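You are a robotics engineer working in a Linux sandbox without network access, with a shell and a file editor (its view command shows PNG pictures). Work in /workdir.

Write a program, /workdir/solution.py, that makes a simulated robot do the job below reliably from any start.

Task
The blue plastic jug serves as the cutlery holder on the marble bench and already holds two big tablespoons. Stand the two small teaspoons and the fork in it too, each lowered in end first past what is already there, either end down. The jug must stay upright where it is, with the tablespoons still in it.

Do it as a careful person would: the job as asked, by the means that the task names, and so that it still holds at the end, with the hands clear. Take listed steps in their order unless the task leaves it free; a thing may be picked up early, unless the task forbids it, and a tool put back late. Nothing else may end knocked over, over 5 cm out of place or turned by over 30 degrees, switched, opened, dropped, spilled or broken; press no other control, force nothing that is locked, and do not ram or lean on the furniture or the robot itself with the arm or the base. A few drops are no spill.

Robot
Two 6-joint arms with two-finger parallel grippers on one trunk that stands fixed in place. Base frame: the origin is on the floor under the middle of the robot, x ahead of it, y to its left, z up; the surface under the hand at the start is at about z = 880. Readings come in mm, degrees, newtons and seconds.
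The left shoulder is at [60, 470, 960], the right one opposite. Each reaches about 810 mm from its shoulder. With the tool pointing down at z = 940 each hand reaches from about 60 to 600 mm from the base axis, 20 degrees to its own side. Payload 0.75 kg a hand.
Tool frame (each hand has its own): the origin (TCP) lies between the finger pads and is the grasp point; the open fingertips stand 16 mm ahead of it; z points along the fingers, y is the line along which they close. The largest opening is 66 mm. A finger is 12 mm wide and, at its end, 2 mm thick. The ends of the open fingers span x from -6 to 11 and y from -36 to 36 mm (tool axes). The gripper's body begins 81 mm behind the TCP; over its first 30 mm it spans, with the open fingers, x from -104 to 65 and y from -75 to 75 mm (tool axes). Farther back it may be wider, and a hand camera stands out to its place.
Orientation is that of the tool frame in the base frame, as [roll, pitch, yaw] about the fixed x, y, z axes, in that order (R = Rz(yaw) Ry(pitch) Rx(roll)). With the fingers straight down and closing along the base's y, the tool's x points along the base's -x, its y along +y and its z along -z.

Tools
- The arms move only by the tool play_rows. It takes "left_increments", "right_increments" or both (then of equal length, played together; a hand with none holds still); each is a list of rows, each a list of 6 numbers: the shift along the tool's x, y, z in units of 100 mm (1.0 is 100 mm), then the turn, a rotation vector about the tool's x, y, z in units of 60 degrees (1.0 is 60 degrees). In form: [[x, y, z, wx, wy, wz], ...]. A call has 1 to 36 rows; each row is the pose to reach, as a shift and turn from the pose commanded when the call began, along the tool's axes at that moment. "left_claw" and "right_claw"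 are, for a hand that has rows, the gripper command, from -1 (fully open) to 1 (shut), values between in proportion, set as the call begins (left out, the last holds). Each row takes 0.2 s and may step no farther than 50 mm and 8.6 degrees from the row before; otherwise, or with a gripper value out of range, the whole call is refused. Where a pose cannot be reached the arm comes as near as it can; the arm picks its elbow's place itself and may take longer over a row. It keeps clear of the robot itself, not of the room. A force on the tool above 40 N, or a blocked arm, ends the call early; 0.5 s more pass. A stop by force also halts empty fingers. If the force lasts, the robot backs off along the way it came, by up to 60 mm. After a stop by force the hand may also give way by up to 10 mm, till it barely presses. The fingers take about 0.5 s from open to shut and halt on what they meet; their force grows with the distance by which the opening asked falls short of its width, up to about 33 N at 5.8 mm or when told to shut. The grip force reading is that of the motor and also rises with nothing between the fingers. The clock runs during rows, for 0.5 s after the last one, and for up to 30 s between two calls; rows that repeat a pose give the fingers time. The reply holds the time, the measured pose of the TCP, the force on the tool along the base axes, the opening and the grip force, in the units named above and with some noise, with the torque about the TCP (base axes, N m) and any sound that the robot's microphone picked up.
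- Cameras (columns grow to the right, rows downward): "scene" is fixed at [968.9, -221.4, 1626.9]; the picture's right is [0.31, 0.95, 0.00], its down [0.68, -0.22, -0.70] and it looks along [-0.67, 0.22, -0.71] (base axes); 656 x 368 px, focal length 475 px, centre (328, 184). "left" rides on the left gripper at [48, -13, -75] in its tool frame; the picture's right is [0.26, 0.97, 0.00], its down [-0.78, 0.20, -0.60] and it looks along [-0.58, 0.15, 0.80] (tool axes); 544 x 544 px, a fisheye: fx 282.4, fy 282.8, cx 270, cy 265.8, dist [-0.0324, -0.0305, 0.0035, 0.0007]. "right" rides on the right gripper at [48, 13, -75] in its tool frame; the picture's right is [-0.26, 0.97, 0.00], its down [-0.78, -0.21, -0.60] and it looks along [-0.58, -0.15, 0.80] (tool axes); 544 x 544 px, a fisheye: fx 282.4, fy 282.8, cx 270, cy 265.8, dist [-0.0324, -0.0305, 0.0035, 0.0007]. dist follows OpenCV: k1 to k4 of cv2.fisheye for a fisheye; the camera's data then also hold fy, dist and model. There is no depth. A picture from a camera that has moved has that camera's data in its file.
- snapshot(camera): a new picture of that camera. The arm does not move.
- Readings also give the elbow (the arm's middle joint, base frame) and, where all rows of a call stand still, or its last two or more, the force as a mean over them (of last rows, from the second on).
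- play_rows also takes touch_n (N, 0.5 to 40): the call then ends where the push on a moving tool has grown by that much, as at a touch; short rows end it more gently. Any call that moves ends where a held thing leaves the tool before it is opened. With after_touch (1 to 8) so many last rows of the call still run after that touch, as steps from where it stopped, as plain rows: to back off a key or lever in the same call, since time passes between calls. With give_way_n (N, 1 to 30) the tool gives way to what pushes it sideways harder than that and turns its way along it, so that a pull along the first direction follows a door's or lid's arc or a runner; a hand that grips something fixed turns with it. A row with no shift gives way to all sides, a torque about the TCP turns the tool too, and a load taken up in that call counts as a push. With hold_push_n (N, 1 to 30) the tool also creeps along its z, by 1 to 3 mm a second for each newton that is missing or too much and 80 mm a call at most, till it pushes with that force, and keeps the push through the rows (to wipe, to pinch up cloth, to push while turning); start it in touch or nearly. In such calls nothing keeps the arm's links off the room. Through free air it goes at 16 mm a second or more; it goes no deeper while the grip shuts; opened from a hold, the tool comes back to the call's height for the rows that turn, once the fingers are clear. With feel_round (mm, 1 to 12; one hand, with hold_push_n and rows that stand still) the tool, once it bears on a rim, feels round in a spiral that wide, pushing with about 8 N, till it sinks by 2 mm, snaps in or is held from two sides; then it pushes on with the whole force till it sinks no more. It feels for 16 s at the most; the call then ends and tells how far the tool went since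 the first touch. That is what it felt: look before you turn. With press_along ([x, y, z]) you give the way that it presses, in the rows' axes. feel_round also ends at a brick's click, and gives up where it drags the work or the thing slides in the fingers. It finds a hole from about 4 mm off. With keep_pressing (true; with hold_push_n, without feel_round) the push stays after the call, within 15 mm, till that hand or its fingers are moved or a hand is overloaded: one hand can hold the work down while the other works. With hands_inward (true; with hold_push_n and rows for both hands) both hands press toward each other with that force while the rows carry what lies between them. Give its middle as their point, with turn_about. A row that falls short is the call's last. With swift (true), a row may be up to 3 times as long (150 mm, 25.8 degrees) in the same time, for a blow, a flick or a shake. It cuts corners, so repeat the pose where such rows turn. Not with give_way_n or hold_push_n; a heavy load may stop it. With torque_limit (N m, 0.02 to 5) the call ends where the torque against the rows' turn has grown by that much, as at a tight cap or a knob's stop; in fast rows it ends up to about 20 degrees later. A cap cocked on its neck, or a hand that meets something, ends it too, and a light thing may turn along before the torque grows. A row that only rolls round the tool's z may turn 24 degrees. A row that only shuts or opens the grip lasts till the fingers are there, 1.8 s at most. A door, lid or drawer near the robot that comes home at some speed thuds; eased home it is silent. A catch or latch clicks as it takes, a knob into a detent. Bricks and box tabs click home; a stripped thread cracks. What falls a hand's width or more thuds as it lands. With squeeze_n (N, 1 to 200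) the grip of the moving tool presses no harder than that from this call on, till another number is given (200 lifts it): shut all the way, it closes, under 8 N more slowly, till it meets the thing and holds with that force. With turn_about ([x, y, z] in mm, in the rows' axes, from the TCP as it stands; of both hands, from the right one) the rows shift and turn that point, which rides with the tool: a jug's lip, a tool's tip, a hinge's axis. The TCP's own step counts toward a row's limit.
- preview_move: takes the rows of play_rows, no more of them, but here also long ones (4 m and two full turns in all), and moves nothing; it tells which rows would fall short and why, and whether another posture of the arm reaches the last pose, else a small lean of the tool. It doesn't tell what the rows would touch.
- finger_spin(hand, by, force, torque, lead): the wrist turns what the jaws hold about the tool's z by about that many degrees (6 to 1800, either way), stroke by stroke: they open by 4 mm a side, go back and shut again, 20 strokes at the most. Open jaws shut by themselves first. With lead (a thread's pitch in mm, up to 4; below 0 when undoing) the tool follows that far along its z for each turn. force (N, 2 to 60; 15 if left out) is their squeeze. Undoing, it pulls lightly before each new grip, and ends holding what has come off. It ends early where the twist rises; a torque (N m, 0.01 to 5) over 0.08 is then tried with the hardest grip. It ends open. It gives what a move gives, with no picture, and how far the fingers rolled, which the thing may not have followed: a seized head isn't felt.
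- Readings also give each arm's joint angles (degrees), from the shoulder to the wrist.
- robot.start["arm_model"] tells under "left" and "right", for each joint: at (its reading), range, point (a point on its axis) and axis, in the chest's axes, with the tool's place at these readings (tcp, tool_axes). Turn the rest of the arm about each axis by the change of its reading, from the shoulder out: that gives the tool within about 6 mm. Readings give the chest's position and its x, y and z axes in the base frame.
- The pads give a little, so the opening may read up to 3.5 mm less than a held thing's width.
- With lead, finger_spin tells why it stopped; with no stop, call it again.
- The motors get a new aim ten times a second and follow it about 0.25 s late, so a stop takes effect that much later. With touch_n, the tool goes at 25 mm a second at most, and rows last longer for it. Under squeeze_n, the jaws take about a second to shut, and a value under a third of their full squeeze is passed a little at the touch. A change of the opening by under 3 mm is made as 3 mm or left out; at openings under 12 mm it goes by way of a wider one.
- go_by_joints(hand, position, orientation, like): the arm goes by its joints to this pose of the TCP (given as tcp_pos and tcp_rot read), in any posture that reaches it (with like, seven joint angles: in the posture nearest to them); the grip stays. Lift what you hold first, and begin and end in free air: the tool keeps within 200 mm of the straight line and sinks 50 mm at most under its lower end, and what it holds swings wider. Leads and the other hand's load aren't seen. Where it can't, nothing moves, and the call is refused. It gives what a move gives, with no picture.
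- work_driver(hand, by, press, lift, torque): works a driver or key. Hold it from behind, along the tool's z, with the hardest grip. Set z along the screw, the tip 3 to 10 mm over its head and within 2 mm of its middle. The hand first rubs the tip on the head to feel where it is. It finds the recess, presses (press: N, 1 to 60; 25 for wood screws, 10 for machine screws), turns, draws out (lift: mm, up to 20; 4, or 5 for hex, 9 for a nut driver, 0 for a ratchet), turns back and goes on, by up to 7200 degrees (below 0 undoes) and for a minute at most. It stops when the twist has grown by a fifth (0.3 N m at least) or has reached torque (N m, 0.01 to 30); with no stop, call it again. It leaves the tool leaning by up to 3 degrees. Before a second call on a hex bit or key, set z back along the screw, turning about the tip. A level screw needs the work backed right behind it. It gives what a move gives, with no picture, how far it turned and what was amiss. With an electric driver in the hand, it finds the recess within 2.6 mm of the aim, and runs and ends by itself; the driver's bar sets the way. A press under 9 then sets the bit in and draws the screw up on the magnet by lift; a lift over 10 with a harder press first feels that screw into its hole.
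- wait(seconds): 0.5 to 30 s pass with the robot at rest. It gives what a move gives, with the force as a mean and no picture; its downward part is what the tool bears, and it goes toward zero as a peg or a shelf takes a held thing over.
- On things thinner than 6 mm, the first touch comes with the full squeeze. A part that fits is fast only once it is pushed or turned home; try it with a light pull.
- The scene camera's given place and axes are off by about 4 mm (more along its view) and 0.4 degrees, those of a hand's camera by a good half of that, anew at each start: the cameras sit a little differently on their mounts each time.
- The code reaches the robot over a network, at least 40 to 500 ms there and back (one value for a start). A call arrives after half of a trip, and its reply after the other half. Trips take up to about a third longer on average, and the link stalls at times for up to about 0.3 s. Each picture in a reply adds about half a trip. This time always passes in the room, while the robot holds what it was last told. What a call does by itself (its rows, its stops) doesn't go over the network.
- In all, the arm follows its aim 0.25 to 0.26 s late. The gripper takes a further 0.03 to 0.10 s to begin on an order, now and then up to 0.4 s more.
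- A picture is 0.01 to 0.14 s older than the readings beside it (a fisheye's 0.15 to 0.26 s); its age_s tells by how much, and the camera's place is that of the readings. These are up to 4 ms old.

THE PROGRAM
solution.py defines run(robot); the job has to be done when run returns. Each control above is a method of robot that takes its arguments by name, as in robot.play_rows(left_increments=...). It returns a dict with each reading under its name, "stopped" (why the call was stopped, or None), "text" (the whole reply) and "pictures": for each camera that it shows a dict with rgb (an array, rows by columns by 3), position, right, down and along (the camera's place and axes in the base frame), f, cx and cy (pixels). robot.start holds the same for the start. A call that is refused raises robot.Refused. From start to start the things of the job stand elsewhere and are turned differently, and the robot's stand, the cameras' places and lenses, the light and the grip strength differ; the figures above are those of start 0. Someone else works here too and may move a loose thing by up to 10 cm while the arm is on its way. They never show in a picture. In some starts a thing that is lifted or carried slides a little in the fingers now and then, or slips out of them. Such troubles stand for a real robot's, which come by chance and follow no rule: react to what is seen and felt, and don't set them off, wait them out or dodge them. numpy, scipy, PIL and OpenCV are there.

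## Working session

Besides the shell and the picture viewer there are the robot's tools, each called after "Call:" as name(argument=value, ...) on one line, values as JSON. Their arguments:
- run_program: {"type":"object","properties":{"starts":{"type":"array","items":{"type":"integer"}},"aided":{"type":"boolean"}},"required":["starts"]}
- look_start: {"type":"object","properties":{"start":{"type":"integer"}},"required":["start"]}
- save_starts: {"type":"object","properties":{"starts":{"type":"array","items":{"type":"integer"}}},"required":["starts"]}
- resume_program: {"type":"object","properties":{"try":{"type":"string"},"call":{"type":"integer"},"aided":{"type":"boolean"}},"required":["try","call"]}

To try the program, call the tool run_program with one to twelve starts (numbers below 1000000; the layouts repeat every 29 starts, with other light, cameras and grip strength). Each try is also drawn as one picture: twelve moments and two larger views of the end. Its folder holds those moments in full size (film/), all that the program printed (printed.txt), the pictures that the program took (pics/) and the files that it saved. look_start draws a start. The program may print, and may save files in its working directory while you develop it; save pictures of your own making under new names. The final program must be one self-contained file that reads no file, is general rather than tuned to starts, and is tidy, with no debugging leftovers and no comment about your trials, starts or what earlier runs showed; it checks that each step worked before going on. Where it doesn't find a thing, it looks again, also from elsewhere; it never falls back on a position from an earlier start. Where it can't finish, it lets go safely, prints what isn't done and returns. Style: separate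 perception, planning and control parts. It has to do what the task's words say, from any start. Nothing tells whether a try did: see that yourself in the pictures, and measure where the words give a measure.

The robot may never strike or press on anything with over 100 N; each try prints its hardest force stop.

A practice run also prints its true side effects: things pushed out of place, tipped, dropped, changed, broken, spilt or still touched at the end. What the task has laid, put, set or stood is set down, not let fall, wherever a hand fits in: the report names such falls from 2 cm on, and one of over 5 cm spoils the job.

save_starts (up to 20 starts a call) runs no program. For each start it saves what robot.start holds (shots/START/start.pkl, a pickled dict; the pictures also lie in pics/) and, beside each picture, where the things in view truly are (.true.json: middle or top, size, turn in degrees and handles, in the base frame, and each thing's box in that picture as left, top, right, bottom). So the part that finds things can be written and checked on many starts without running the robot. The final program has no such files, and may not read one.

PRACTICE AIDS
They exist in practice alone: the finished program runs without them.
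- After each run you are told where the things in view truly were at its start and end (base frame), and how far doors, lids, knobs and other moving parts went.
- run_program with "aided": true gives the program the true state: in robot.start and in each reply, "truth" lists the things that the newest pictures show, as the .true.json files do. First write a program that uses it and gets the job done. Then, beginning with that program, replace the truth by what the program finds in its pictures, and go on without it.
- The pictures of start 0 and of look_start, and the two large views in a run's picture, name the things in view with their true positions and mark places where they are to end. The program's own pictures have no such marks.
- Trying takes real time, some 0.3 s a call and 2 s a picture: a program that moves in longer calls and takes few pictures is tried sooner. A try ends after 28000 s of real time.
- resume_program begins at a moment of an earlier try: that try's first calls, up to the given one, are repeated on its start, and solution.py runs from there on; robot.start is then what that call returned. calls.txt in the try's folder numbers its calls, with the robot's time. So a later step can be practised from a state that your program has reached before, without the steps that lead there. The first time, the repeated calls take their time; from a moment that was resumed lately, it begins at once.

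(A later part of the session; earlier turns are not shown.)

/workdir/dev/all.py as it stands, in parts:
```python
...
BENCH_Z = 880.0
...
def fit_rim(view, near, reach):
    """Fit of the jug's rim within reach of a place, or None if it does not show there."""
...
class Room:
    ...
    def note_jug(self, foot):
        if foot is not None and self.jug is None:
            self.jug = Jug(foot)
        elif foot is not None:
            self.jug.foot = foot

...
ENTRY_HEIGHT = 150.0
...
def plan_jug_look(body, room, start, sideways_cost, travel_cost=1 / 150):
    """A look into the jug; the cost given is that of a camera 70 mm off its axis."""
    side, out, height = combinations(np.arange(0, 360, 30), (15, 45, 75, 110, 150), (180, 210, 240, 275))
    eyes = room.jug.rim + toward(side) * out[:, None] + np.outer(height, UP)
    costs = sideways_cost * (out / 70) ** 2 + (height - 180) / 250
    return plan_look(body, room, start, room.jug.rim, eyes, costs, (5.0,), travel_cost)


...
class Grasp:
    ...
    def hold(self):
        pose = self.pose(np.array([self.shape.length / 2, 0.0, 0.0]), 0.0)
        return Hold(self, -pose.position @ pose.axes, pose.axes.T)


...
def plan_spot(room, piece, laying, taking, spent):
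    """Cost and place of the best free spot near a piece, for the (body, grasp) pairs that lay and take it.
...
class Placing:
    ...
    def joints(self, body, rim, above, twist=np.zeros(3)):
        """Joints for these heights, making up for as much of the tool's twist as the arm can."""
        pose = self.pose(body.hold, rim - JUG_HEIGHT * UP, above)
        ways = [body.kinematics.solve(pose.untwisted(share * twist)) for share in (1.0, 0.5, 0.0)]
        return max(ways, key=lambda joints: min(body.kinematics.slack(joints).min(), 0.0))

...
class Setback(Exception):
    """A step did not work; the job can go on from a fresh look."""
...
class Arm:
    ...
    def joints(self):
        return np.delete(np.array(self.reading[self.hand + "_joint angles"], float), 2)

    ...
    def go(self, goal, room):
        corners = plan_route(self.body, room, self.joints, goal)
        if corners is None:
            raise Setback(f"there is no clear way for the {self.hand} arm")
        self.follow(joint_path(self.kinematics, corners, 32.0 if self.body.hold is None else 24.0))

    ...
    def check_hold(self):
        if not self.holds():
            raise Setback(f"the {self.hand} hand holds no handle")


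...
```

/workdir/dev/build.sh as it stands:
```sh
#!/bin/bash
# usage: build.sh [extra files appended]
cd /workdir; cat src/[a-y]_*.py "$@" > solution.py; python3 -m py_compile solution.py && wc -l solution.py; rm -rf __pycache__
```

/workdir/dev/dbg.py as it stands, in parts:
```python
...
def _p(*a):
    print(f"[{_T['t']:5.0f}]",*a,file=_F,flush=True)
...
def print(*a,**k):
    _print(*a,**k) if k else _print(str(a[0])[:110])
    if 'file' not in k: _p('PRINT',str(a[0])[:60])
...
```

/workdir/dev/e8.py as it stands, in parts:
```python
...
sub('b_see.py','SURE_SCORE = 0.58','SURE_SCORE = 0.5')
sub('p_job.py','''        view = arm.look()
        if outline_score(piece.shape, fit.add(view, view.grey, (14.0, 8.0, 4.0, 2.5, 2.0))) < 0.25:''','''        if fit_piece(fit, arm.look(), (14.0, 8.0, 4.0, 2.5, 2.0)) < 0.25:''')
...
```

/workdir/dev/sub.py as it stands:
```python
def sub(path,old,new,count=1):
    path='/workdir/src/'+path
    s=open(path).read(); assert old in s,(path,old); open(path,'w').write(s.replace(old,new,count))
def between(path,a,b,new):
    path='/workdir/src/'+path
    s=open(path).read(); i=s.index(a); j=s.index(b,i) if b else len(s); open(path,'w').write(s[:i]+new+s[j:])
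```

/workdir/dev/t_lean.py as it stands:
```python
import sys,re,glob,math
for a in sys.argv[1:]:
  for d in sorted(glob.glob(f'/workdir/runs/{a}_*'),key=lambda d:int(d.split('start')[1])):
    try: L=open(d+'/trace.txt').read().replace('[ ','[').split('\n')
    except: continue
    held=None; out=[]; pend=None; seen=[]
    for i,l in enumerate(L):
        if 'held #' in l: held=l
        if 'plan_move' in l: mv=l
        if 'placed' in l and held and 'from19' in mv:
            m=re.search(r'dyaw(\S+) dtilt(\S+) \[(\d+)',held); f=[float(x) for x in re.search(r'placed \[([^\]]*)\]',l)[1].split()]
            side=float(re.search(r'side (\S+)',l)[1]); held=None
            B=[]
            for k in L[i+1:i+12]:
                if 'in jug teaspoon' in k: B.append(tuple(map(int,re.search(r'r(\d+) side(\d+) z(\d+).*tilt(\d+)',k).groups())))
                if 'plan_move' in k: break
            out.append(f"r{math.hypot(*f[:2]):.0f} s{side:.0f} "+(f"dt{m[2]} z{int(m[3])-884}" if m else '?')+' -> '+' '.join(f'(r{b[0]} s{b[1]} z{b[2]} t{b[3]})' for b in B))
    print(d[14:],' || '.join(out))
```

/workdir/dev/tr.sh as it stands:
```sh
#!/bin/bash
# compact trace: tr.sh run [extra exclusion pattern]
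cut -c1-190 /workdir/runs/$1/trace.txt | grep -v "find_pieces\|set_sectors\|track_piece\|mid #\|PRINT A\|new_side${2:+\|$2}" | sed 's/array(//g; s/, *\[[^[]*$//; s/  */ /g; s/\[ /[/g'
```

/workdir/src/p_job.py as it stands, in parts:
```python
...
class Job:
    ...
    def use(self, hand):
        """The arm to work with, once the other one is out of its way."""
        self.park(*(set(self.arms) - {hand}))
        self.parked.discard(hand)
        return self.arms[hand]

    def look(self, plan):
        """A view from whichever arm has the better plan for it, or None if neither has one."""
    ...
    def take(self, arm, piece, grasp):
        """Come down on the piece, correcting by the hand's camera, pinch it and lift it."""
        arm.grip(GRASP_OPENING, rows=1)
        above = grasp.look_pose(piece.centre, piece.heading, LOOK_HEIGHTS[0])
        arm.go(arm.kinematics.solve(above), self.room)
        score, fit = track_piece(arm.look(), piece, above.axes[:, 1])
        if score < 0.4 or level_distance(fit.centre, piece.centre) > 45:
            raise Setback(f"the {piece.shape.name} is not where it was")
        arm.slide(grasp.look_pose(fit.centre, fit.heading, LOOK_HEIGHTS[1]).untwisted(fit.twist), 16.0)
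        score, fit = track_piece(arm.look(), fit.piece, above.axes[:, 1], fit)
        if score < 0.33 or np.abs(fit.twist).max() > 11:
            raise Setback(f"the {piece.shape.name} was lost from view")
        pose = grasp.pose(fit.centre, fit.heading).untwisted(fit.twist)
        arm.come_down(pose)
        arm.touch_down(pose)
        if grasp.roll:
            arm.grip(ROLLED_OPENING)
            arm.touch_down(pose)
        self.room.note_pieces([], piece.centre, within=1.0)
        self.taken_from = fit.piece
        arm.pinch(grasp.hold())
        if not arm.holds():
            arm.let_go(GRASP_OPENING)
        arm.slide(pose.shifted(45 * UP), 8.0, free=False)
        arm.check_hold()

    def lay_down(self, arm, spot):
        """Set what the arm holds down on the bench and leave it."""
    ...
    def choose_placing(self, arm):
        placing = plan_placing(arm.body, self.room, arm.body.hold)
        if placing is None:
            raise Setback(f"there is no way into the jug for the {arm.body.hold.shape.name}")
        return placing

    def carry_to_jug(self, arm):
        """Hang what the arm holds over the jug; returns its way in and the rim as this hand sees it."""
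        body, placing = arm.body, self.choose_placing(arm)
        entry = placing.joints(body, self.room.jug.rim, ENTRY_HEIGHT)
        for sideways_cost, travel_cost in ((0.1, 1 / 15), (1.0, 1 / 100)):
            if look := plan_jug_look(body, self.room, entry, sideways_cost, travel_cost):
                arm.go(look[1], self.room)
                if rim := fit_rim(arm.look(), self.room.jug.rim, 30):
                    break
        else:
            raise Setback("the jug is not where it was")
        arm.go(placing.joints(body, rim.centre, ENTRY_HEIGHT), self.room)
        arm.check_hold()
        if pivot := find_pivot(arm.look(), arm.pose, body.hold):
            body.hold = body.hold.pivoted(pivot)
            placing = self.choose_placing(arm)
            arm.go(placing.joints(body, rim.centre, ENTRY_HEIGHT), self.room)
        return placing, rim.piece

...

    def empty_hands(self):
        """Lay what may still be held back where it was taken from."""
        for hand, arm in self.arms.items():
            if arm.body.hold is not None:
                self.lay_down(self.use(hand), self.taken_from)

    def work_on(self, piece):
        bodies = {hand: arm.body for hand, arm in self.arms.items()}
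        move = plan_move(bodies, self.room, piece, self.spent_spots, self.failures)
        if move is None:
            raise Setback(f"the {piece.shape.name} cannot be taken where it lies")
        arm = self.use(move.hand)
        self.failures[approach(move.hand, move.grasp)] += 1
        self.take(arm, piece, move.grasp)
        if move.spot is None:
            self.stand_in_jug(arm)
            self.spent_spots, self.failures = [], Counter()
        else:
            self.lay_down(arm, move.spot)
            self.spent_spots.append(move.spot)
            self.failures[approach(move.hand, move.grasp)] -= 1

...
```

View /workdir/dev/m.png

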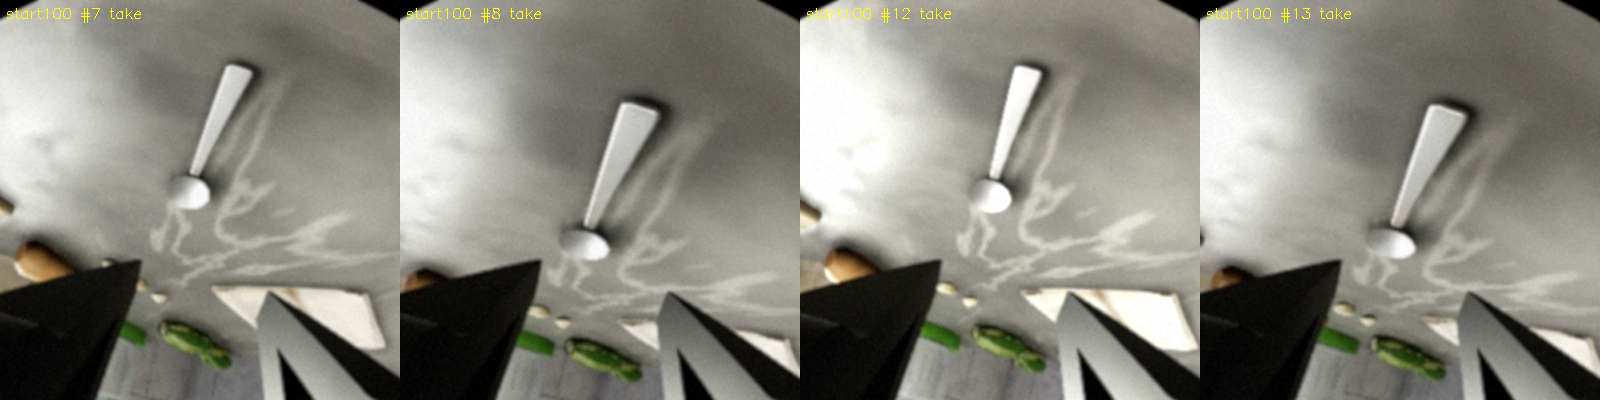

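```bash
cd /workdir; python3 - <<'EOF'
import sys; sys.path.insert(0,'/workdir/dev')
from sub import *
sub('p_job.py','if score < 0.33 or','if score < 0.3 or')
between('p_job.py','    def carry_to_jug','        arm.go(placing.joints(body, rim.centre, ENTRY_HEIGHT), self.room)\n        arm.check_hold()','''    def sight_rim(self, arm, entry):
        """The rim as the carrying hand sees it on its way to an entry posture."""
        for sideways_cost, travel_cost in ((0.1, 1 / 15), (1.0, 1 / 100)):
            if look := plan_jug_look(arm.body, self.room, entry, sideways_cost, travel_cost):
                arm.go(look[1], self.room)
                view, expected = arm.look(), self.room.jug.rim
                if rim := fit_rim(view, expected, 30):
                    return rim
                if rim := fit_rim(view, expected, 130):
                    self.room.note_jug(np.r_[rim.centre[:2], BENCH_Z])
                    break
        raise Setback("the jug is not where it was")

    def carry_to_jug(self, arm):
        """Hang what the arm holds over the jug; returns its way in and the rim as this hand sees it."""
        body, placing = arm.body, self.choose_placing(arm)
        rim = self.sight_rim(arm, placing.joints(body, self.room.jug.rim, ENTRY_HEIGHT))
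''')
between('p_job.py','    def empty_hands','    def work_on','''    def empty_hands(self):
        """Lay what may still be held on a free spot near where it was taken from."""
        for hand, arm in self.arms.items():
            if arm.body.hold is not None:
                holder = arm.body, arm.body.hold.grasp
                spot = plan_spot(self.room, self.taken_from, holder, holder, [])
                self.lay_down(self.use(hand), spot[1] if spot else self.taken_from)

''')
EOF
cat > dev/inject.py <<'EOF'

_n=Counter(); _tk=Job.take; _cj=Job.carry_to_jug
def _take(s,arm,piece,grasp):
    _n['t']+=1
    if _n['t']==1:
        moved=replace(piece,centre=piece.centre+[-25,-80,0]); s.room.pieces=[moved if p is piece else p for p in s.room.pieces]; piece=moved; _p('INJECT piece')
    return _tk(s,arm,piece,grasp)
def _carry(s,arm):
    _n['c']+=1
    if _n['c'] in(1,4): s.room.jug.foot=s.room.jug.foot+([-40,80,0] if _n['c']==1 else [20,-85,0]); _p('INJECT jug')
    return _cj(s,arm)
Job.take=_take; Job.carry_to_jug=_carry
EOF
dev/build.sh dev/dbg.py dev/inject.py
```

```text
1865 solution.py
```

Call:
run_program(starts=[12,26,3], aided=true)

```text
start 12: the program ran to its end; ended at 617 s after 382 calls; force stops 0; side effects: none; picture: runs/034_start12/film.png
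truly, at the start (base frame, mm): teaspoon middle [361.0, 259.0, 883.0], turned 173.0 degrees; jug top [414.0, 99.0, 884.0], turned -58.0 degrees; teaspoon middle [464.0, 293.0, 883.0], turned -150.0 degrees; fork middle [415.0, -232.0, 884.0], turned 15.0 degrees; tablespoon middle [438.0, 66.0, 971.0], turned -67.0 degrees; measuring jug middle [427.0, 78.0, 945.0], turned -58.0 degrees; tablespoon middle [439.0, 82.0, 964.0], turned -136.0 degrees; coffee cup middle [620.0, 180.0, 906.0], turned 90.0 degrees; tea glass middle [620.0, 0.0, 924.0], turned 90.0 degrees; dough ball middle [720.0, 325.0, 909.0], turned 90.0 degrees; arak glass middle [620.0, 80.0, 921.0], turned 90.0 degrees; dough ball middle [720.0, 400.0, 909.0], turned 90.0 degrees; dough board middle [720.0, 400.0, 886.0], turned -90.0 degrees; dough ball middle [720.0, 475.0, 909.0], turned 90.0 degrees; clay dish middle [640.0, -138.0, 899.0], turned 90.0 degrees
truly, at the end (base frame, mm): teaspoon middle [444.0, 122.0, 945.0], turned 131.0 degrees; jug top [414.0, 99.0, 884.0], turned -58.0 degrees; teaspoon middle [395.0, 67.0, 945.0], turned -35.0 degrees; fork middle [419.0, 141.0, 978.0], turned 158.0 degrees
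truly, parts that move: left bowl cupboard door turns from 0 (shut) to 100 (open) degrees: 0 at the start, 0 to 0 on the way, 0 at the end; dough press ram slides from 0 (shut) to 86 (open) mm: -0 at the start, -0 to -0 on the way, -0 at the end
Setback: the teaspoon is not where it was.
Setback: the jug is not where it was.
A teaspoon stands in the jug.
A teaspoon stands in the jug.
Setback: the jug is not where it was.
A fork stands in the jug.
All three are in the jug.

start 26: the program ran to its end; ended at 660 s after 420 calls; force stops 0; side effects: none; picture: runs/034_start26/film.png
truly, at the start (base frame, mm): teaspoon middle [327.0, 375.0, 883.0], turned -178.0 degrees; teaspoon middle [494.0, 275.0, 883.0], turned 173.0 degrees; fork middle [453.0, -139.0, 884.0], turned 62.0 degrees; tablespoon middle [381.0, 164.0, 971.0], turned -78.0 degrees; measuring jug middle [372.0, 178.0, 945.0], turned -69.0 degrees; tablespoon middle [384.0, 180.0, 964.0], turned -147.0 degrees; coffee cup middle [640.0, 279.0, 906.0], turned 90.0 degrees; tea glass middle [640.0, 99.0, 924.0], turned 90.0 degrees; dough ball middle [670.0, 375.0, 909.0], turned 90.0 degrees; clay dish middle [660.0, -39.0, 899.0], turned 90.0 degrees; arak glass middle [640.0, 179.0, 921.0], turned 90.0 degrees; dough ball middle [670.0, 450.0, 909.0], turned 90.0 degrees; dough board middle [670.0, 450.0, 886.0], turned -90.0 degrees; dough ball middle [670.0, 525.0, 909.0], turned 90.0 degrees; orange half middle [623.0, -275.0, 915.0], turned 90.0 degrees
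truly, at the end (base frame, mm): teaspoon middle [348.0, 182.0, 941.0], turned -39.0 degrees; jug top [355.0, 213.0, 884.0], turned -63.0 degrees; teaspoon middle [355.0, 247.0, 945.0], turned 180.0 degrees; fork middle [391.0, 235.0, 978.0], turned 126.0 degrees; measuring jug middle [367.0, 191.0, 945.0], turned -63.0 degrees; tablespoon middle [370.0, 187.0, 964.0], turned -153.0 degrees; tablespoon middle [370.0, 175.0, 970.0], turned -70.0 degrees; pomegranate half middle [623.0, -465.0, 916.0], turned 90.0 degrees; lemon half middle [623.0, -370.0, 911.0], turned 90.0 degrees
truly, parts that move: left bowl cupboard door turns from 0 (shut) to 100 (open) degrees: 0 at the start, 0 to 0 on the way, 0 at the end
Setback: the teaspoon is not where it was.
Setback: the jug is not where it was.
A teaspoon stands in the jug.
A teaspoon stands in the jug.
Setback: the jug is not where it was.
A fork stands in the jug.
All three are in the jug.

start 3: the program ran to its end; ended at 704 s after 430 calls; force stops 0; side effects: none; picture: runs/034_start3/film.png
truly, at the start (base frame, mm): teaspoon middle [341.0, 261.0, 883.0], turned -71.0 degrees; teaspoon middle [406.0, 397.0, 883.0], turned -168.0 degrees; fork middle [382.0, -109.0, 884.0], turned -107.0 degrees; measuring jug middle [384.0, 117.0, 945.0], turned 4.0 degrees; tablespoon middle [385.0, 129.0, 964.0], turned -74.0 degrees; tablespoon middle [400.0, 121.0, 971.0], turned -5.0 degrees; tea glass middle [554.0, 50.0, 924.0], turned 90.0 degrees; clay dish middle [574.0, -88.0, 899.0], turned 90.0 degrees; arak glass middle [554.0, 130.0, 921.0], turned 90.0 degrees; coffee cup middle [554.0, 230.0, 906.0], turned 90.0 degrees; orange half middle [623.0, -275.0, 915.0], turned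 90.0 degrees
truly, at the end (base frame, mm): teaspoon middle [336.0, 131.0, 941.0], turned -40.0 degrees; jug top [355.0, 114.0, 884.0], turned 1.0 degrees; teaspoon middle [342.0, 108.0, 929.0], turned 29.0 degrees; fork middle [374.0, 78.0, 976.0], turned 14.0 degrees; pomegranate half middle [623.0, -465.0, 916.0], turned 90.0 degrees; tablespoon middle [382.0, 126.0, 964.0], turned -75.0 degrees; measuring jug middle [380.0, 115.0, 945.0], turned 1.0 degrees; lemon half middle [623.0, -370.0, 911.0], turned 90.0 degrees; tablespoon middle [396.0, 112.0, 970.0], turned -5.0 degrees; coffee cup middle [554.0, 230.0, 906.0], turned 90.0 degrees
truly, parts that move: left bowl cupboard door turns from 0 (shut) to 100 (open) degrees: 0 at the start, 0 to 0 on the way, 0 at the end
Setback: the teaspoon is not where it was.
Setback: the jug is not where it was.
A teaspoon stands in the jug.
A teaspoon stands in the jug.
Setback: the jug is not where it was.
A fork stands in the jug.
All three are in the jug.
```

```bash
cd /workdir; python3 dev/t_lean.py 034 | cut -c1-170; dev/tr.sh 034_start3 "steps\|rim #\|tablespoon\|grip\|INJECT" | grep -A22 "from19" | tail -38 | cut -c1-165; echo; grep "held #\|placed\|grip.*22.0" runs/034_start26/trace.txt | sed 's/true-model.*dyaw/dyaw/; s/  */ /g' | cut -c1-130 | tail -18
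```

```text
034_start3 r21 s210 dt0 z-1 -> (r35 s219 z945 t76) || r24 s280 dt4 z-1 -> (r35 s219 z945 t76) (r34 s258 z943 t92)
034_start12 r24 s50 dt2 z1 -> (r38 s40 z945 t79) || r27 s220 dt-4 z0 -> (r38 s37 z945 t80) (r37 s239 z945 t78)
034_start26 r21 s90 dt-4 z1 -> (r34 s92 z945 t76) || r27 s210 dt1 z-1 -> (r38 s221 z945 t79) (r35 s93 z945 t76)
[259] held #20 w 7.9 model [360.5 336.5 924.7] true-model [1.5 -1.5 0.3] dyaw5 dtilt0 [921.0, 929.0] jug []
[275] touch_down err [1.2 -0.4 -0.2] from [-0.7 0.2 13.9]
[282] plan_move left c12.7 from19 lean48.0 spin0.0 roll0.0 
[317] touch_down err [0. 1. -3.8] from [-0.2 0.5 14.6]
[321] held #24 w 10.2 model [343.1 288. 930.4] true-model [6.9 -6. 3.6] dyaw5 dtilt-3 [929.0, 938.0] jug []
[334] held #26 w 10.2 model [312.5 111.8 1092.6] true-model [-0.5 0.2 -4.6] dyaw5 dtilt3 [1025.0, 1151.0] jug [359.0, 115.0]
[334] find_pivot #27 0 
[356] touch_down err [-2.3 -1.3 5.7] from [1. 0.6 24.6]
[358] held #32 w 10.2 model [329. 92. 949.2] true-model [1. 3. -4.2] dyaw5 dtilt0 [883.0, 1007.0] jug [359.0, 115.0]
[360] placed [-18.2 -10.5 4. ] side 210.0 swing [-12.2 -10.3 0. ] c4.7
[367] in jug teaspoon r35 side219 z945 [884.0, 1006.0] tilt76
[371] plan_move left c8.0 from49 lean0 spin0 roll0 t(410,370,-120)0.00 
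[405] touch_down err [1.4 0.4 -2.7] from [0.9 -0.1 13.1]
[410] held #37 w 7.9 model [401.3 397.2 929. ] true-model [0.7 -0.2 1. ] dyaw5 dtilt-1 [925.0, 934.0] jug []
[427] touch_down err [1.5 -0.8 -0.1] from [0.5 -0.7 14.3]
[434] plan_move left c4.8 from19 lean48.0 spin0.0 roll0.0 
[462] touch_down err [0.6 1.1 -2.1] from [0.4 0.5 15.1]
[466] held #41 w 10.2 model [409.2 378.9 928.8] true-model [0.8 -6.9 1.2] dyaw3 dtilt-0 [926.0, 934.0] jug []
[481] held #43 w 10.2 model [355.6 80.8 1097.6] true-model [-3.6 -1.8 -4.6] dyaw3 dtilt2 [1030.0, 1155.0] jug []
[481] find_pivot #44 -2 
[506] touch_down err [0.4 -2.3 6.3] from [0.7 -0.7 25.1]
[507] held #49 w 10.2 model [370. 80.8 952.3] true-model [-1. -1.8 -6.3] dyaw3 dtilt4 [883.0, 1008.0] jug [355.0, 114.0]
[509] placed [4.2 -23.6 4. ] side 280.0 swing [0. 0. 0.] c5.1
[516] in jug teaspoon r35 side219 z945 [884.0, 1006.0] tilt76
[516] in jug teaspoon r34 side258 z943 [880.0, 1006.0] tilt92
[516] placed [4.2 -23.6 4. ] side 243.0 swing [0. 0. 0.] c5.1
[519] plan_move left c5.3 from68 lean48.0 spin0.0 roll0.0 
[550] touch_down err [0.9 1.3 -0.1] from [0.9 -0.1 15.4]
[554] held #54 w 7.9 model [381.7 -113.6 927. ] true-model [1.3 2.6 -1. ] dyaw5 dtilt-4 [921.0, 930.0] jug []
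[564] PRINT Setback: the jug is not where it was.
[590] touch_down err [1.4 1. -2.2] from [0.4 0. 13.7]
[609] in jug teaspoon r35 side219 z945 [884.0, 1006.0] tilt76
[609] in jug teaspoon r34 side258 z943 [880.0, 1006.0] tilt92
[613] plan_move left c7.3 from68 lean48.0 spin0.0 roll0.0 
[641] touch_down err [1.4 0.1 -0.2] from [0.8 -0. 14.6]
[645] held #61 w 7.9 model [469.3 427.5 922.1] true-model [2.7 3.5 3.9] dyaw5 dtilt-3 [921.0, 930.0] jug []
[659] held #63 w 7.9 model [365.8 75.2 1118.1] true-model [-2.8 0.8 0.9] dyaw4 dtilt-0 [1023.0, 1215.0] jug []
[659] find_pivot #64 0 

[ 305] held #26 w 9.7 model [ 340.9 251.5 1083.1] dyaw-3 dtilt1 [1020.0, 1141.0] jug []
[ 330] held #32 w 9.5 model [357.8 245.2 946.4] dyaw-3 dtilt-4 [885.0, 1006.0] jug []
[ 332] grip left 22.0 -> 21.5 F0.0 at [354.8 240.2 995.6] [11.9, -14.5, 1.7] q[ 49. 16. 86. -21. 99. -39.] 
[ 332] placed [ 0. 21. 4.] side 90.0 swing [-10.7 -11.9 0. ] c3.3
[ 374] held #37 w 9.7 model [321.5 375.9 926.5] dyaw-0 dtilt-3 [927.0, 935.0] jug []
[ 384] held #39 w 9.7 model [ 323. 187. 1084.2] dyaw-1 dtilt3 [1025.0, 1149.0] jug []
[ 407] held #45 w 9.7 model [320.8 184.3 942.8] dyaw0 dtilt1 [883.0, 1008.0] jug []
[ 410] grip left 22.0 -> 21.7 F0.1 at [326.8 185.3 992.4] [-1.9, -0.6, -0.6] q[33. 13. 92. 28. 88. 72.] 
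[ 410] placed [-23.4 -13.5 4. ] side 210.0 swing [0. 0. 0.] c4.7
[ 452] held #50 w 7.4 model [ 449. -135.3 915.3] dyaw2 dtilt-0 [912.0, 921.0] jug [352.0, 207.0]
[ 478] grip right 22.0 -> 22.2 F0.2 at [ 404.9 -113.6 895.3] [4.0, 3.7, 3.4] q[ 46. 31. 76. 0. 72. -59.] 
[ 522] held #54 w 7.4 model [ 408.8 -144.4 904.3] dyaw1 dtilt-1 [902.0, 916.0] jug []
[ 549] grip left 22.0 -> 22.4 F0.1 at [424.8 -83.4 896.2] [-1.2, 3.5, -1.7] q[ 56. 42. 68. 7. 27. -10.] 
[ 606] held #61 w 7.4 model [ 439.2 -110.3 905.3] dyaw0 dtilt-1 [903.0, 916.0] jug [352.0, 207.0]
[ 616] held #63 w 7.4 model [ 381.2 233.1 1128.8] dyaw-1 dtilt-2 [1035.0, 1226.0] jug [352.0, 207.0]
[ 643] held #69 w 7.2 model [394.7 232. 977. ] dyaw-1 dtilt-5 [884.0, 1073.0] jug [353.0, 211.0]
[ 645] grip left 22.0 -> 22.2 F0.0 at [ 387. 224.9 1011.2] [2.3, -5.5, -4.4] q[ 55. 9. 96. -40. 80. -77.] 
[ 645] placed [19.9 16.7 4. ] side 40.0 swing [0. 0. 0.] c2.5
```

```bash
cd /workdir/dev; cat > t_jug.py <<'EOF'
import pickle,glob,sys,numpy as np
for a in sys.argv[1:]:
  for d in sorted(glob.glob(f'/workdir/runs/{a}_*')):
    try: L=pickle.load(open(d+'/log.pkl','rb'))
    except Exception: continue
    last=None; out=[]
    for i,l in enumerate(L):
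        T=l['truth'] or []; J=[np.array(t['top'][:2]) for t in T if t['name']=='jug']
        M=[np.array(t['centre'][:2])-24.5*np.array([np.cos(np.radians(t['yaw'])),np.sin(np.radians(t['yaw']))]) for t in T if t['name']=='measuring jug']
        p=(J+M+[None])[0]
        if p is None: continue
        if last is not None and np.linalg.norm(p-last[0])>2.5:
            v=p-last[0]; out.append(f"#{last[1]}-{i}({l['tag'][:6]}) {np.linalg.norm(v):.0f}mm@{np.degrees(np.arctan2(v[1],v[0]))%360:.0f}")
        last=p,i
    S=[l.split('side')[1].split()[0][:-2] for l in open(d+'/trace.txt') if 'placed' in l]
    print(d[14:],S,' '.join(out))
EOF
python3 t_jug.py 021 032 034
```

```text
021_start21 ['0', '280', '330'] #45-46(look) 7mm@311
021_start22 ['40', '330', '110'] 
021_start31 ['260', '330', '20'] 
021_start39 ['0', '290', '60'] #52-53(look) 3mm@72
021_start43 ['270', '90', '10'] 
021_start44 ['10', '230', '80'] 
021_start52 ['280', '320', '351'] #36-37(look) 4mm@45
021_start54 ['270', '350', '30'] 
032_start100 ['10', '60', '350', '36'] #21-22(check) 5mm@65
032_start101 ['20', '90', '320'] 
032_start105 ['0', '18', '240', '310'] #30-31(check) 4mm@214
032_start107 ['220', '280', '180'] #16-17(check) 4mm@171
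032_start108 ['230', '350', '46', '340'] #42-43(look) 4mm@326
032_start12 ['50', '220', '235', '100'] 
032_start26 ['90', '210', '231', '40'] #41-42(check) 5mm@41
032_start28 ['30', '10', '200', '264', '90'] #45-46(look) 6mm@108
034_start12 ['50', '34', '220', '237', '90'] 
034_start26 ['90', '210', '40'] #9-10(sight_) 14mm@163 #68-69(check) 4mm@76 #69-70(look) 3mm@45
034_start3 ['210', '280', '243', '290'] #32-33(look) 4mm@194
```

```bash
cd /workdir; ls; cat dev/build.sh; wc -l src/*.py; awk 'length>120 {print FILENAME": "FNR": "length}' src/*.py
```

```text
dev
pics
runs
shots
solution.py
src
start0
#!/bin/bash
# usage: build.sh [extra files appended]
cd /workdir; cat src/[a-y]_*.py "$@" > solution.py; python3 -m py_compile solution.py && wc -l solution.py; rm -rf __pycache__
  169 src/a_head.py
  260 src/b_see.py
  155 src/c_see2.py
  158 src/d_room.py
  173 src/f_arm.py
  116 src/g_route.py
  255 src/h_grasp.py
  192 src/m_control.py
  277 src/p_job.py
 1755 total
src/a_head.py: 165: 123
src/c_see2.py: 126: 121
src/h_grasp.py: 38: 121
src/m_control.py: 172: 121
```

```bash
cd /workdir; cat src/a_head.py src/b_see.py
```

```text
"""Stand two teaspoons and a fork in the blue jug that holds the tablespoons.

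A piece is pinched by the edges of its handle with the tool leaning along it, so that it sticks out
ahead of the fingers.  It can then be hung end first and lowered to the jug's floor on the side
that is free.  A piece that cannot be taken that way where it lies is first laid down afresh.

Units are mm and degrees, in the base frame unless said otherwise.
"""
from collections import Counter
from dataclasses import dataclass, replace
from functools import lru_cache, partial
from itertools import product

import cv2
import numpy as np
from scipy.ndimage import distance_transform_edt, map_coordinates, maximum_filter1d, white_tophat
from scipy.optimize import least_squares
from scipy.spatial.transform import Rotation

UP = np.array([0.0, 0.0, 1.0])
BENCH_Z = 880.0
WORK_AREA = ((170.0, -620.0), (760.0, 640.0))
REACHED_AREA = ((190.0, -520.0), (700.0, 600.0))

JUG_HEIGHT = 130.0
JUG_RIM_RADIUS = 58.0
JUG_BASE_RADIUS = 47.0
JUG_WALL = 3.0
JUG_FLOOR = 4.0
JUG_HANDLE_REACH = 107.0
JUG_HANDLE = np.array([(64, 116), (73, 116), (82, 115), (91, 113), (99, 108), (100, 95), (100, 82), (100, 69),
                       (100, 56), (98, 43), (88, 38), (77, 36), (66, 34)], float)
TABLESPOON_LENGTH = 178.0
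CLUTTER_HEIGHT = 90.0

# A finger's cross sections: z, its two ends along x, and its two faces, counted outward from the pad.
FINGER = np.array([(16, -3, 11, 0, 2.5), (-38, -24, 22, 7, 24), (-45, -27, 28, 9, 30), (-55, -31, 30, 9, 33),
                   (-81, -24, 24, 9, 33)], float)


# ----------------------------------------------------------------------------------------------
# Geometry
# ----------------------------------------------------------------------------------------------

def rotation(axis, angle):
    """Rotation matrices about one coordinate axis, for an angle or an array of them."""
    angle = np.radians(angle)
    a, b = (axis + 1) % 3, (axis + 2) % 3
    matrix = np.zeros(np.shape(angle) + (3, 3))
    matrix[..., axis, axis] = 1.0
    matrix[..., a, a] = matrix[..., b, b] = np.cos(angle)
    matrix[..., b, a], matrix[..., a, b] = np.sin(angle), -np.sin(angle)
    return matrix


rot_x, rot_y, rot_z = (partial(rotation, axis) for axis in range(3))


def transposed(matrix):
    return np.swapaxes(matrix, -1, -2)


def combinations(*values):
    """Every combination of the given values, as one flat array for each."""
    return [part.ravel().astype(float) for part in np.meshgrid(*values, indexing="ij")]


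def turn(vector):
    """Rotation matrix of a rotation vector."""
    return Rotation.from_rotvec(vector, degrees=True).as_matrix()


def turn_vector(matrix):
    return Rotation.from_matrix(matrix).as_rotvec(degrees=True)


def toward(heading):
    """Level unit vectors along the given headings."""
    angle = np.radians(heading)
    return np.stack([np.cos(angle), np.sin(angle), np.zeros_like(angle)], -1)


def heading_of(vector):
    return np.degrees(np.arctan2(vector[..., 1], vector[..., 0]))


def wrap(angle):
    return (angle + 180.0) % 360.0 - 180.0


def level_distance(a, b):
    return np.linalg.norm(np.asarray(a)[..., :2] - np.asarray(b)[..., :2], axis=-1)


@dataclass(frozen=True)
class Pose:
    """Position and axes of the tool; both may be stacks of many."""
    position: np.ndarray
    axes: np.ndarray

    def __getitem__(self, index):
        return Pose(self.position[index], self.axes[index])

    @staticmethod
    def putting(tool_point, at, axes):
        """The pose with these axes that has a point of the tool at a given place."""
        return Pose(at - axes @ np.asarray(tool_point, float), axes)

    def place(self, tool_points):
        return self.position[..., None, :] + tool_points @ transposed(self.axes)

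    def shifted(self, by):
        return Pose(self.position + by, self.axes)

    def untwisted(self, twist):
        """The pose to command so that a tool with this twist truly has this one."""
        return Pose(self.position, turn(twist).T @ self.axes)


def leaning_tool(heading, lean):
    """Tool axes with the fingers leaning from straight down toward a heading, camera behind them."""
    return rot_z(heading) @ rot_y(180.0 - np.asarray(lean))


def finger_corners(z, opening, side, pad=0.0):
    """The four corners of one finger's cross section, grown by pad, at places along the tool's z."""
    low, high, inner, outer = (np.interp(-z, -FINGER[:, 0], bound) for bound in FINGER[:, 1:].T)
    return np.stack([np.c_[x, side * (opening / 2 + out), z]
                     for x in (low - pad, high + pad) for out in (inner - pad, outer + pad)], 1)


@dataclass(frozen=True, eq=False)
class Shape:
    """Outline of a thing: points, their outward normals and the part that each belongs to."""
    name: str
    length: float
    solid_length: float
    points: np.ndarray
    normals: np.ndarray
    parts: np.ndarray


def cutlery_shape(name, solid_length, handle, head, notches=()):
    """Outline of a flat piece from its half width along its length, handle end first.

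    Its parts are the two sides of the handle, those of the head, and the handle's end.  That end and
    the notches between tines get more points than their share: they tell how far along a place is.
    """
    x, half = np.array(handle + head, float).T
    arc = np.r_[0, np.cumsum(np.hypot(np.diff(x), np.diff(half)))]
    at = np.r_[np.arange(0.25, arc[1] - 1.0, 0.5), np.arange(arc[1] + 1.5, arc[-1], 2.5)]
    side, ahead = (np.c_[np.interp(s, arc, x), np.interp(s, arc, half)] for s in (at, at + 0.1))
    normal = np.r_[(ahead - side)[:, ::-1] * [-1, 1], np.tile([1.0, 0.0], (len(notches), 1))]
    normal /= np.linalg.norm(normal, axis=1, keepdims=True)
    part = np.r_[np.select([at < arc[1], side[:, 0] > handle[-1][0]], [4, 2], 0), np.full(len(notches), 2)]
    points, normals = (np.c_[np.r_[values, values * [1, -1]], np.zeros(2 * len(values))]
                       for values in (np.vstack([side, *notches]), normal))
    return Shape(name, x[-1] - x[0], solid_length, points, normals, np.r_[part, np.minimum(part + 1, 4)])


TEASPOON = cutlery_shape("teaspoon", 124.0, [(-65, 0), (-65, 5.5), (26, 2.7)],
                         [(45.2 - 19.8 * np.cos(a), 14 * np.sin(a)) for a in np.linspace(0.4, np.pi, 14)])
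FORK = cutlery_shape("fork", 192.0, [(-96, 0), (-96, 5.7), (30, 3)], [(45, 11), (75, 11), (96, 9.3)],
                     [(58.3, y) for y in (0.1, 0.4, 0.7, 5.6, 5.9, 6.2, 6.4, 6.7, 7.0)])
TEASPOON_BOWL = np.concatenate([toward(np.arange(0, 360, 18)) * [19.5 * size, 14 * size, 0] + [105, 0, 6 * size ** 2 - 3.5]
                                for size in (1.0, 0.75, 0.4)])
PIECE_Z = 4.0
RIM_NORMALS = toward(np.arange(0.0, 360.0, 3.0))
JUG_RIM = Shape("rim", 2 * JUG_RIM_RADIUS, 0.0, JUG_RIM_RADIUS * RIM_NORMALS, RIM_NORMALS, np.zeros(120, int))


# ----------------------------------------------------------------------------------------------
# Perception
# ----------------------------------------------------------------------------------------------

EDGE_CONTRAST = 4.0
HAND_SPREAD = (40, 40, 7, 20, 3, 3, 3)
SCENE_SPREAD = (40, 40, 4, 20, 0.01, 0.01, 0.01)
DESCENT_SPREAD = (8, 8, 7, 0.01, 2.5, 2.5, 0.7)
RIM_SPREAD = (40, 40, 6, 0.01, 0.7, 0.7, 0.7)
SURE_SCORE = 0.5
SECTORS = np.arange(0.0, 360.0, 3.0)


class Camera:
    """Where a camera is and how it maps points to pixels.

    A hand's camera is truly turned by some degrees about the TCP (the pivot) from where it is
    read; that unknown turn is called the twist.
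    """

    def __init__(self, data, pivot=None):
        self.position = np.array(data["position"], float)
        self.axes = np.array([data["right"], data["down"], data["along"]], float)
        self.focal = np.array([data["f"], data.get("fy", data["f"])])
        self.centre = np.array([data["cx"], data["cy"]])
        self.distortion = data.get("dist")
        self.pivot = self.position if pivot is None else pivot

    def project(self, points, twist=None):
        points = np.asarray(points, float)
        if twist is not None:
            points = self.pivot + (points - self.pivot) @ turn(twist)
        local = (points - self.position) @ self.axes.T
        if self.distortion is None:
            scale = 1.0 / np.maximum(local[..., 2], 1e-6)
        else:
            radius = np.hypot(local[..., 0], local[..., 1]) + 1e-9
            angle = np.minimum(np.arctan2(radius, local[..., 2]), 1.4)
            scale = angle * np.polyval([*self.distortion[::-1], 1.0], angle ** 2) / radius
        return self.centre + self.focal * local[..., :2] * scale[..., None]


class View(Camera):
    """A picture with its camera; `usable` leaves out the lens's dark border and the fingers."""

    def __init__(self, picture, hand_pose=None, opening=None):
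        super().__init__(picture, None if hand_pose is None else hand_pose.position)
        self.rgb = np.ascontiguousarray(picture["rgb"][..., :3], np.float32)
        self.grey = self.rgb.mean(axis=2)
        self.white = np.percentile(self.grey, 99.8)
        self.on_hand = hand_pose is not None
        self.spread = HAND_SPREAD if self.on_hand else SCENE_SPREAD
        usable = np.zeros(self.grey.shape, np.uint8)
        usable[2:-2, 2:-2] = 1
        if self.on_hand:
            rows, columns = np.indices(usable.shape)
            usable[np.hypot(columns - self.centre[0], rows - self.centre[1]) > 272] = 0
            z = np.array([20.0, 8, -5, -18, -28, -38, -45, -50, -55, -62, -70, -81])
            palm = np.stack([np.c_[np.full(11, -30.0), np.linspace(-75, 75, 11), np.full(11, height)]
                             for height in (-71.0, -90.0)], 1)
            for sections in (palm, *(finger_corners(z, opening, side, 1.2) for side in (-1, 1))):
                pixels = self.project(hand_pose.place(sections)).astype(np.int32)
                for pair in zip(pixels, pixels[1:]):
                    cv2.fillConvexPoly(usable, cv2.convexHull(np.concatenate(pair)), 0)
        self.usable = usable

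    @staticmethod
    def sample(image, pixels):
        flat = pixels.reshape(len(pixels), -1, 2).astype(np.float32)
        values = cv2.remap(image, flat[..., 0], flat[..., 1], cv2.INTER_LINEAR)
        return values.reshape(pixels.shape[:-1] + image.shape[2:])

    def shows(self, pixels):
        return self.sample(self.usable, pixels) > 0


class Grid:
    """Square cells over a level rectangle; rows run along x and columns along y."""

    def __init__(self, low, high, cell, z):
        self.low, self.cell = np.array(low[:2], float), cell
        x, y = np.meshgrid(np.arange(low[0], high[0], cell), np.arange(low[1], high[1], cell),
                           indexing="ij")
        self.points = np.stack([x, y, np.full_like(x, z)], -1)

    def read(self, values, points):
        index = (np.asarray(points)[..., :2] - self.low) / self.cell
        return map_coordinates(values, np.moveaxis(index, -1, 0), order=1, mode="nearest")


@dataclass
class Piece:
    """A piece of cutlery lying level; its heading runs from the handle to the head."""
    shape: Shape
    centre: np.ndarray
    heading: float
    score: float = 0.0

    def at(self, from_handle_end):
        offset = np.asarray(from_handle_end, float)[..., None] - self.shape.length / 2
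        return self.centre + offset * toward(self.heading)

    def spine(self):
        return self.at(np.linspace(0, self.shape.length, 13))

    def distance(self, points):
        along = (np.asarray(points) - self.centre) @ toward(self.heading)
        return level_distance(points, self.at(np.clip(along + self.shape.length / 2, 0, self.shape.length)))


class OutlineFit:
    """Place of a level outline and the camera's twist, from the edges in one or more views.

    The views of one fit are taken with the hand in much the same posture, so they share the twist.
    The state is position (3), heading and twist (3).
    """

    def __init__(self, guess, spread, twist=(0.0, 0.0, 0.0)):
        self.shape = guess.shape
        self.state = np.r_[guess.centre, guess.heading, twist]
        self.prior, self.spread = np.r_[self.state[:4], 0.0, 0.0, 0.0], np.array(spread, float)
        self.matches = []

    centre = property(lambda self: self.state[:3].copy())
    heading = property(lambda self: self.state[3])
    twist = property(lambda self: self.state[4:].copy())
    piece = property(lambda self: Piece(self.shape, self.centre, self.heading))

    @staticmethod
    def pixels(view, state, points):
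        return view.project(state[:3] + points @ rot_z(state[3]).T, state[4:])

    def add(self, view, image, reaches=(6.0, 4.0, 2.5, 2.0)):
        """Take in one more view; returns for each outline point how well an edge bears it out."""
        image = cv2.GaussianBlur(image, (0, 0), 0.7)
        self.matches.append(None)
        for reach in reaches:
            self.matches[-1] = self._match(view, image, reach)[0]
            self.state = least_squares(self._misfit, self.state, x_scale=self.spread, max_nfev=12).x
        return self._match(view, image, 2.0)[1]

    def _match(self, view, image, reach):
        points, normals = self.shape.points, self.shape.normals
        at = self.pixels(view, self.state, points)
        tangent = self.pixels(view, self.state, points + 0.1 * np.cross(UP, normals)) - at
        tangent /= np.linalg.norm(tangent, axis=1, keepdims=True)
        across = tangent[:, ::-1] * [-1, 1]
        steps = np.arange(-reach - 0.5, reach + 0.75, 0.25)
        probe = at[:, None] + steps[:, None] * across[:, None]
        profile, shown = view.sample(image, probe), view.shows(probe)
        slope = np.maximum(profile[:, :-4] - profile[:, 4:], 0) * (shown[:, :-4] & shown[:, 4:])
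        steps = steps[2:-2]
        best = np.argmax(slope * np.exp(-0.5 * (steps / reach) ** 2), axis=1)
        contrast = slope[np.arange(len(best)), best]
        edge = at + steps[best, None] * across
        askew = np.diff(view.sample(image, edge[:, None] + [[-0.5], [0.5]] * tangent[:, None]))[:, 0]
        strength = contrast ** 2 / (contrast ** 2 + 4 * askew ** 2 + EDGE_CONTRAST ** 2)
        seen = shown.mean(axis=1) > 0.4
        support = np.where(shown.all(axis=1), strength * np.exp(-0.5 * (steps[best] / 1.0) ** 2), np.nan)
        return (view, points[seen], edge[seen], across[seen], strength[seen]), support

    def _misfit(self, state):
        misfit = [(state - self.prior) / self.spread]
        for view, points, edge, across, strength in self.matches:
            gap = np.sum((self.pixels(view, state, points) - edge) * across, axis=1)
            misfit.append(0.7 * np.sqrt(strength) * gap / (1 + gap ** 2) ** 0.25)
        return np.concatenate(misfit)


def edge_field(view, image, grid, twist=None):
    """Edges of an image laid on the grid, as the two parts of a gradient that is cut to unit length."""
    pixels = view.project(grid.points, twist)
    top = cv2.GaussianBlur(view.sample(image, pixels), (0, 0), 0.6)
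    valid = cv2.erode(view.shows(pixels).astype(np.uint8), np.ones((3, 3), np.uint8))
    dx, dy = np.gradient(top)
    weight = valid / np.sqrt(dx ** 2 + dy ** 2 + (1.5 * EDGE_CONTRAST) ** 2)
    return [cv2.GaussianBlur(part * weight, (0, 0), 0.5) for part in (dx, dy)]


def outline_kernels(shape, heading, cell):
    points = shape.points @ rot_z(heading).T / cell
    inward = -shape.normals @ rot_z(heading).T
    half = np.ceil(np.abs(points[:, :2]).max(axis=0)).astype(int) + 1
    corner = np.floor(points[:, :2]).astype(int)
    kernels = np.zeros((2, *(2 * half + 1)), np.float32)
    for step in product((0, 1), repeat=2):
        share = np.prod(1 - np.abs(points[:, :2] - corner - step), axis=1) / len(points)
        for kernel, value in zip(kernels, inward.T):
            np.add.at(kernel, tuple((corner + half + step).T), share * value)
    return kernels


def outline_guesses(edges, grid, shape, headings, count):
    """The places on the grid where the shape's outline best matches the edges."""
    best = np.full(grid.points.shape[:2], -1.0, np.float32)
    best_heading = np.zeros_like(best)
    for heading in headings:
        score = sum(cv2.filter2D(channel, -1, kernel, borderType=cv2.BORDER_CONSTANT)
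                    for channel, kernel in zip(edges, outline_kernels(shape, heading, grid.cell)))
        best_heading[score > best] = heading
        best = np.maximum(best, score)
    peaks = np.argwhere((best == cv2.dilate(best, np.ones((13, 13), np.uint8))) & (best > 0.1))
    peaks = sorted(map(tuple, peaks), key=lambda peak: -best[peak])[:count]
    return [Piece(shape, grid.points[p].copy(), float(best_heading[p]), float(best[p])) for p in peaks]


def fit_piece(fit, view, *reaches):
    """Take a view into a piece's fit and tell how well it is borne out.

    The piece must be bright and on marble, and all of its parts must show.  Points that are hidden,
    or lost in a glare that is wider than a handle, count for a little.
    """
    shape, support = fit.shape, fit.add(view, view.grey, *reaches)
    shown = np.isfinite(support)
    if shown.sum() < 10:
        return 0.0
    points = shape.points + np.multiply.outer([-1.5, 2.5, 2.5], shape.normals)
    points[2, :, 1] += 6.0 * np.sign(shape.points[:, 1])
    inside, outside, beside = view.sample(view.grey, fit.pixels(view, fit.state, points)) / view.white
    support = np.where(shown, np.maximum(support, 0.4 * (np.minimum(outside, beside) > 0.93)), 0.3)
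    by_part = [support[shape.parts == part].mean() for part in np.unique(shape.parts)]
    brightness = np.percentile(inside[shown], 30) / 0.8, np.percentile(outside[shown], 30) / 0.42
    return (0.6 * support.mean() + 0.4 * min(by_part)) * np.prod(np.minimum(brightness, 1.0))


def find_pieces(view, low, high):
    """What may be cutlery lying on the bench within a rectangle, the surest first."""
    grid = Grid(low, high, 1.6, BENCH_Z + PIECE_Z)
    edges = edge_field(view, view.grey, grid)
    found = []
    for shape in (TEASPOON, FORK):
        for guess in outline_guesses(edges, grid, shape, np.arange(0, 360, 3.0), 16):
            found.append(replace(guess, score=fit_piece(OutlineFit(guess, view.spread), view)))
    kept = []
    for piece in sorted(found, key=lambda p: -p.score):
        if all(np.median(other.distance(piece.spine())) > 8 for other in kept):
            kept.append(piece)
    return kept


def track_piece(view, piece, pitch_axis, earlier=None):
    """Score and fit of a piece near its expected place in a slanting view, where the twist tells most.

    An earlier fit of the same piece, from much the same posture, is carried on.
    """
    reach = np.abs(piece.spine() - piece.centre).max(axis=0) + 70
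    grid = Grid(piece.centre - reach, piece.centre + reach, 1.6, BENCH_Z + PIECE_Z)
    fits = [(0.0, None)]
    for twist in np.outer([0.0, -3.0, 3.0, -6.0, 6.0], pitch_axis):
        edges = edge_field(view, view.grey, grid, twist)
        for guess in outline_guesses(edges, grid, piece.shape, piece.heading + np.arange(-18, 19, 2.0), 2):
            fit = OutlineFit(guess, HAND_SPREAD, twist)
            if earlier is not None:
                fit.matches = list(earlier.matches)
            fits.append((fit_piece(fit, view, (8.0, 5.0, 2.5, 2.0)), fit))
    if earlier is not None:
        fits.append((fit_piece(earlier, view, (14.0, 8.0, 4.0, 2.5, 2.0)), earlier))
    return max(fits, key=lambda scored: scored[0])
```

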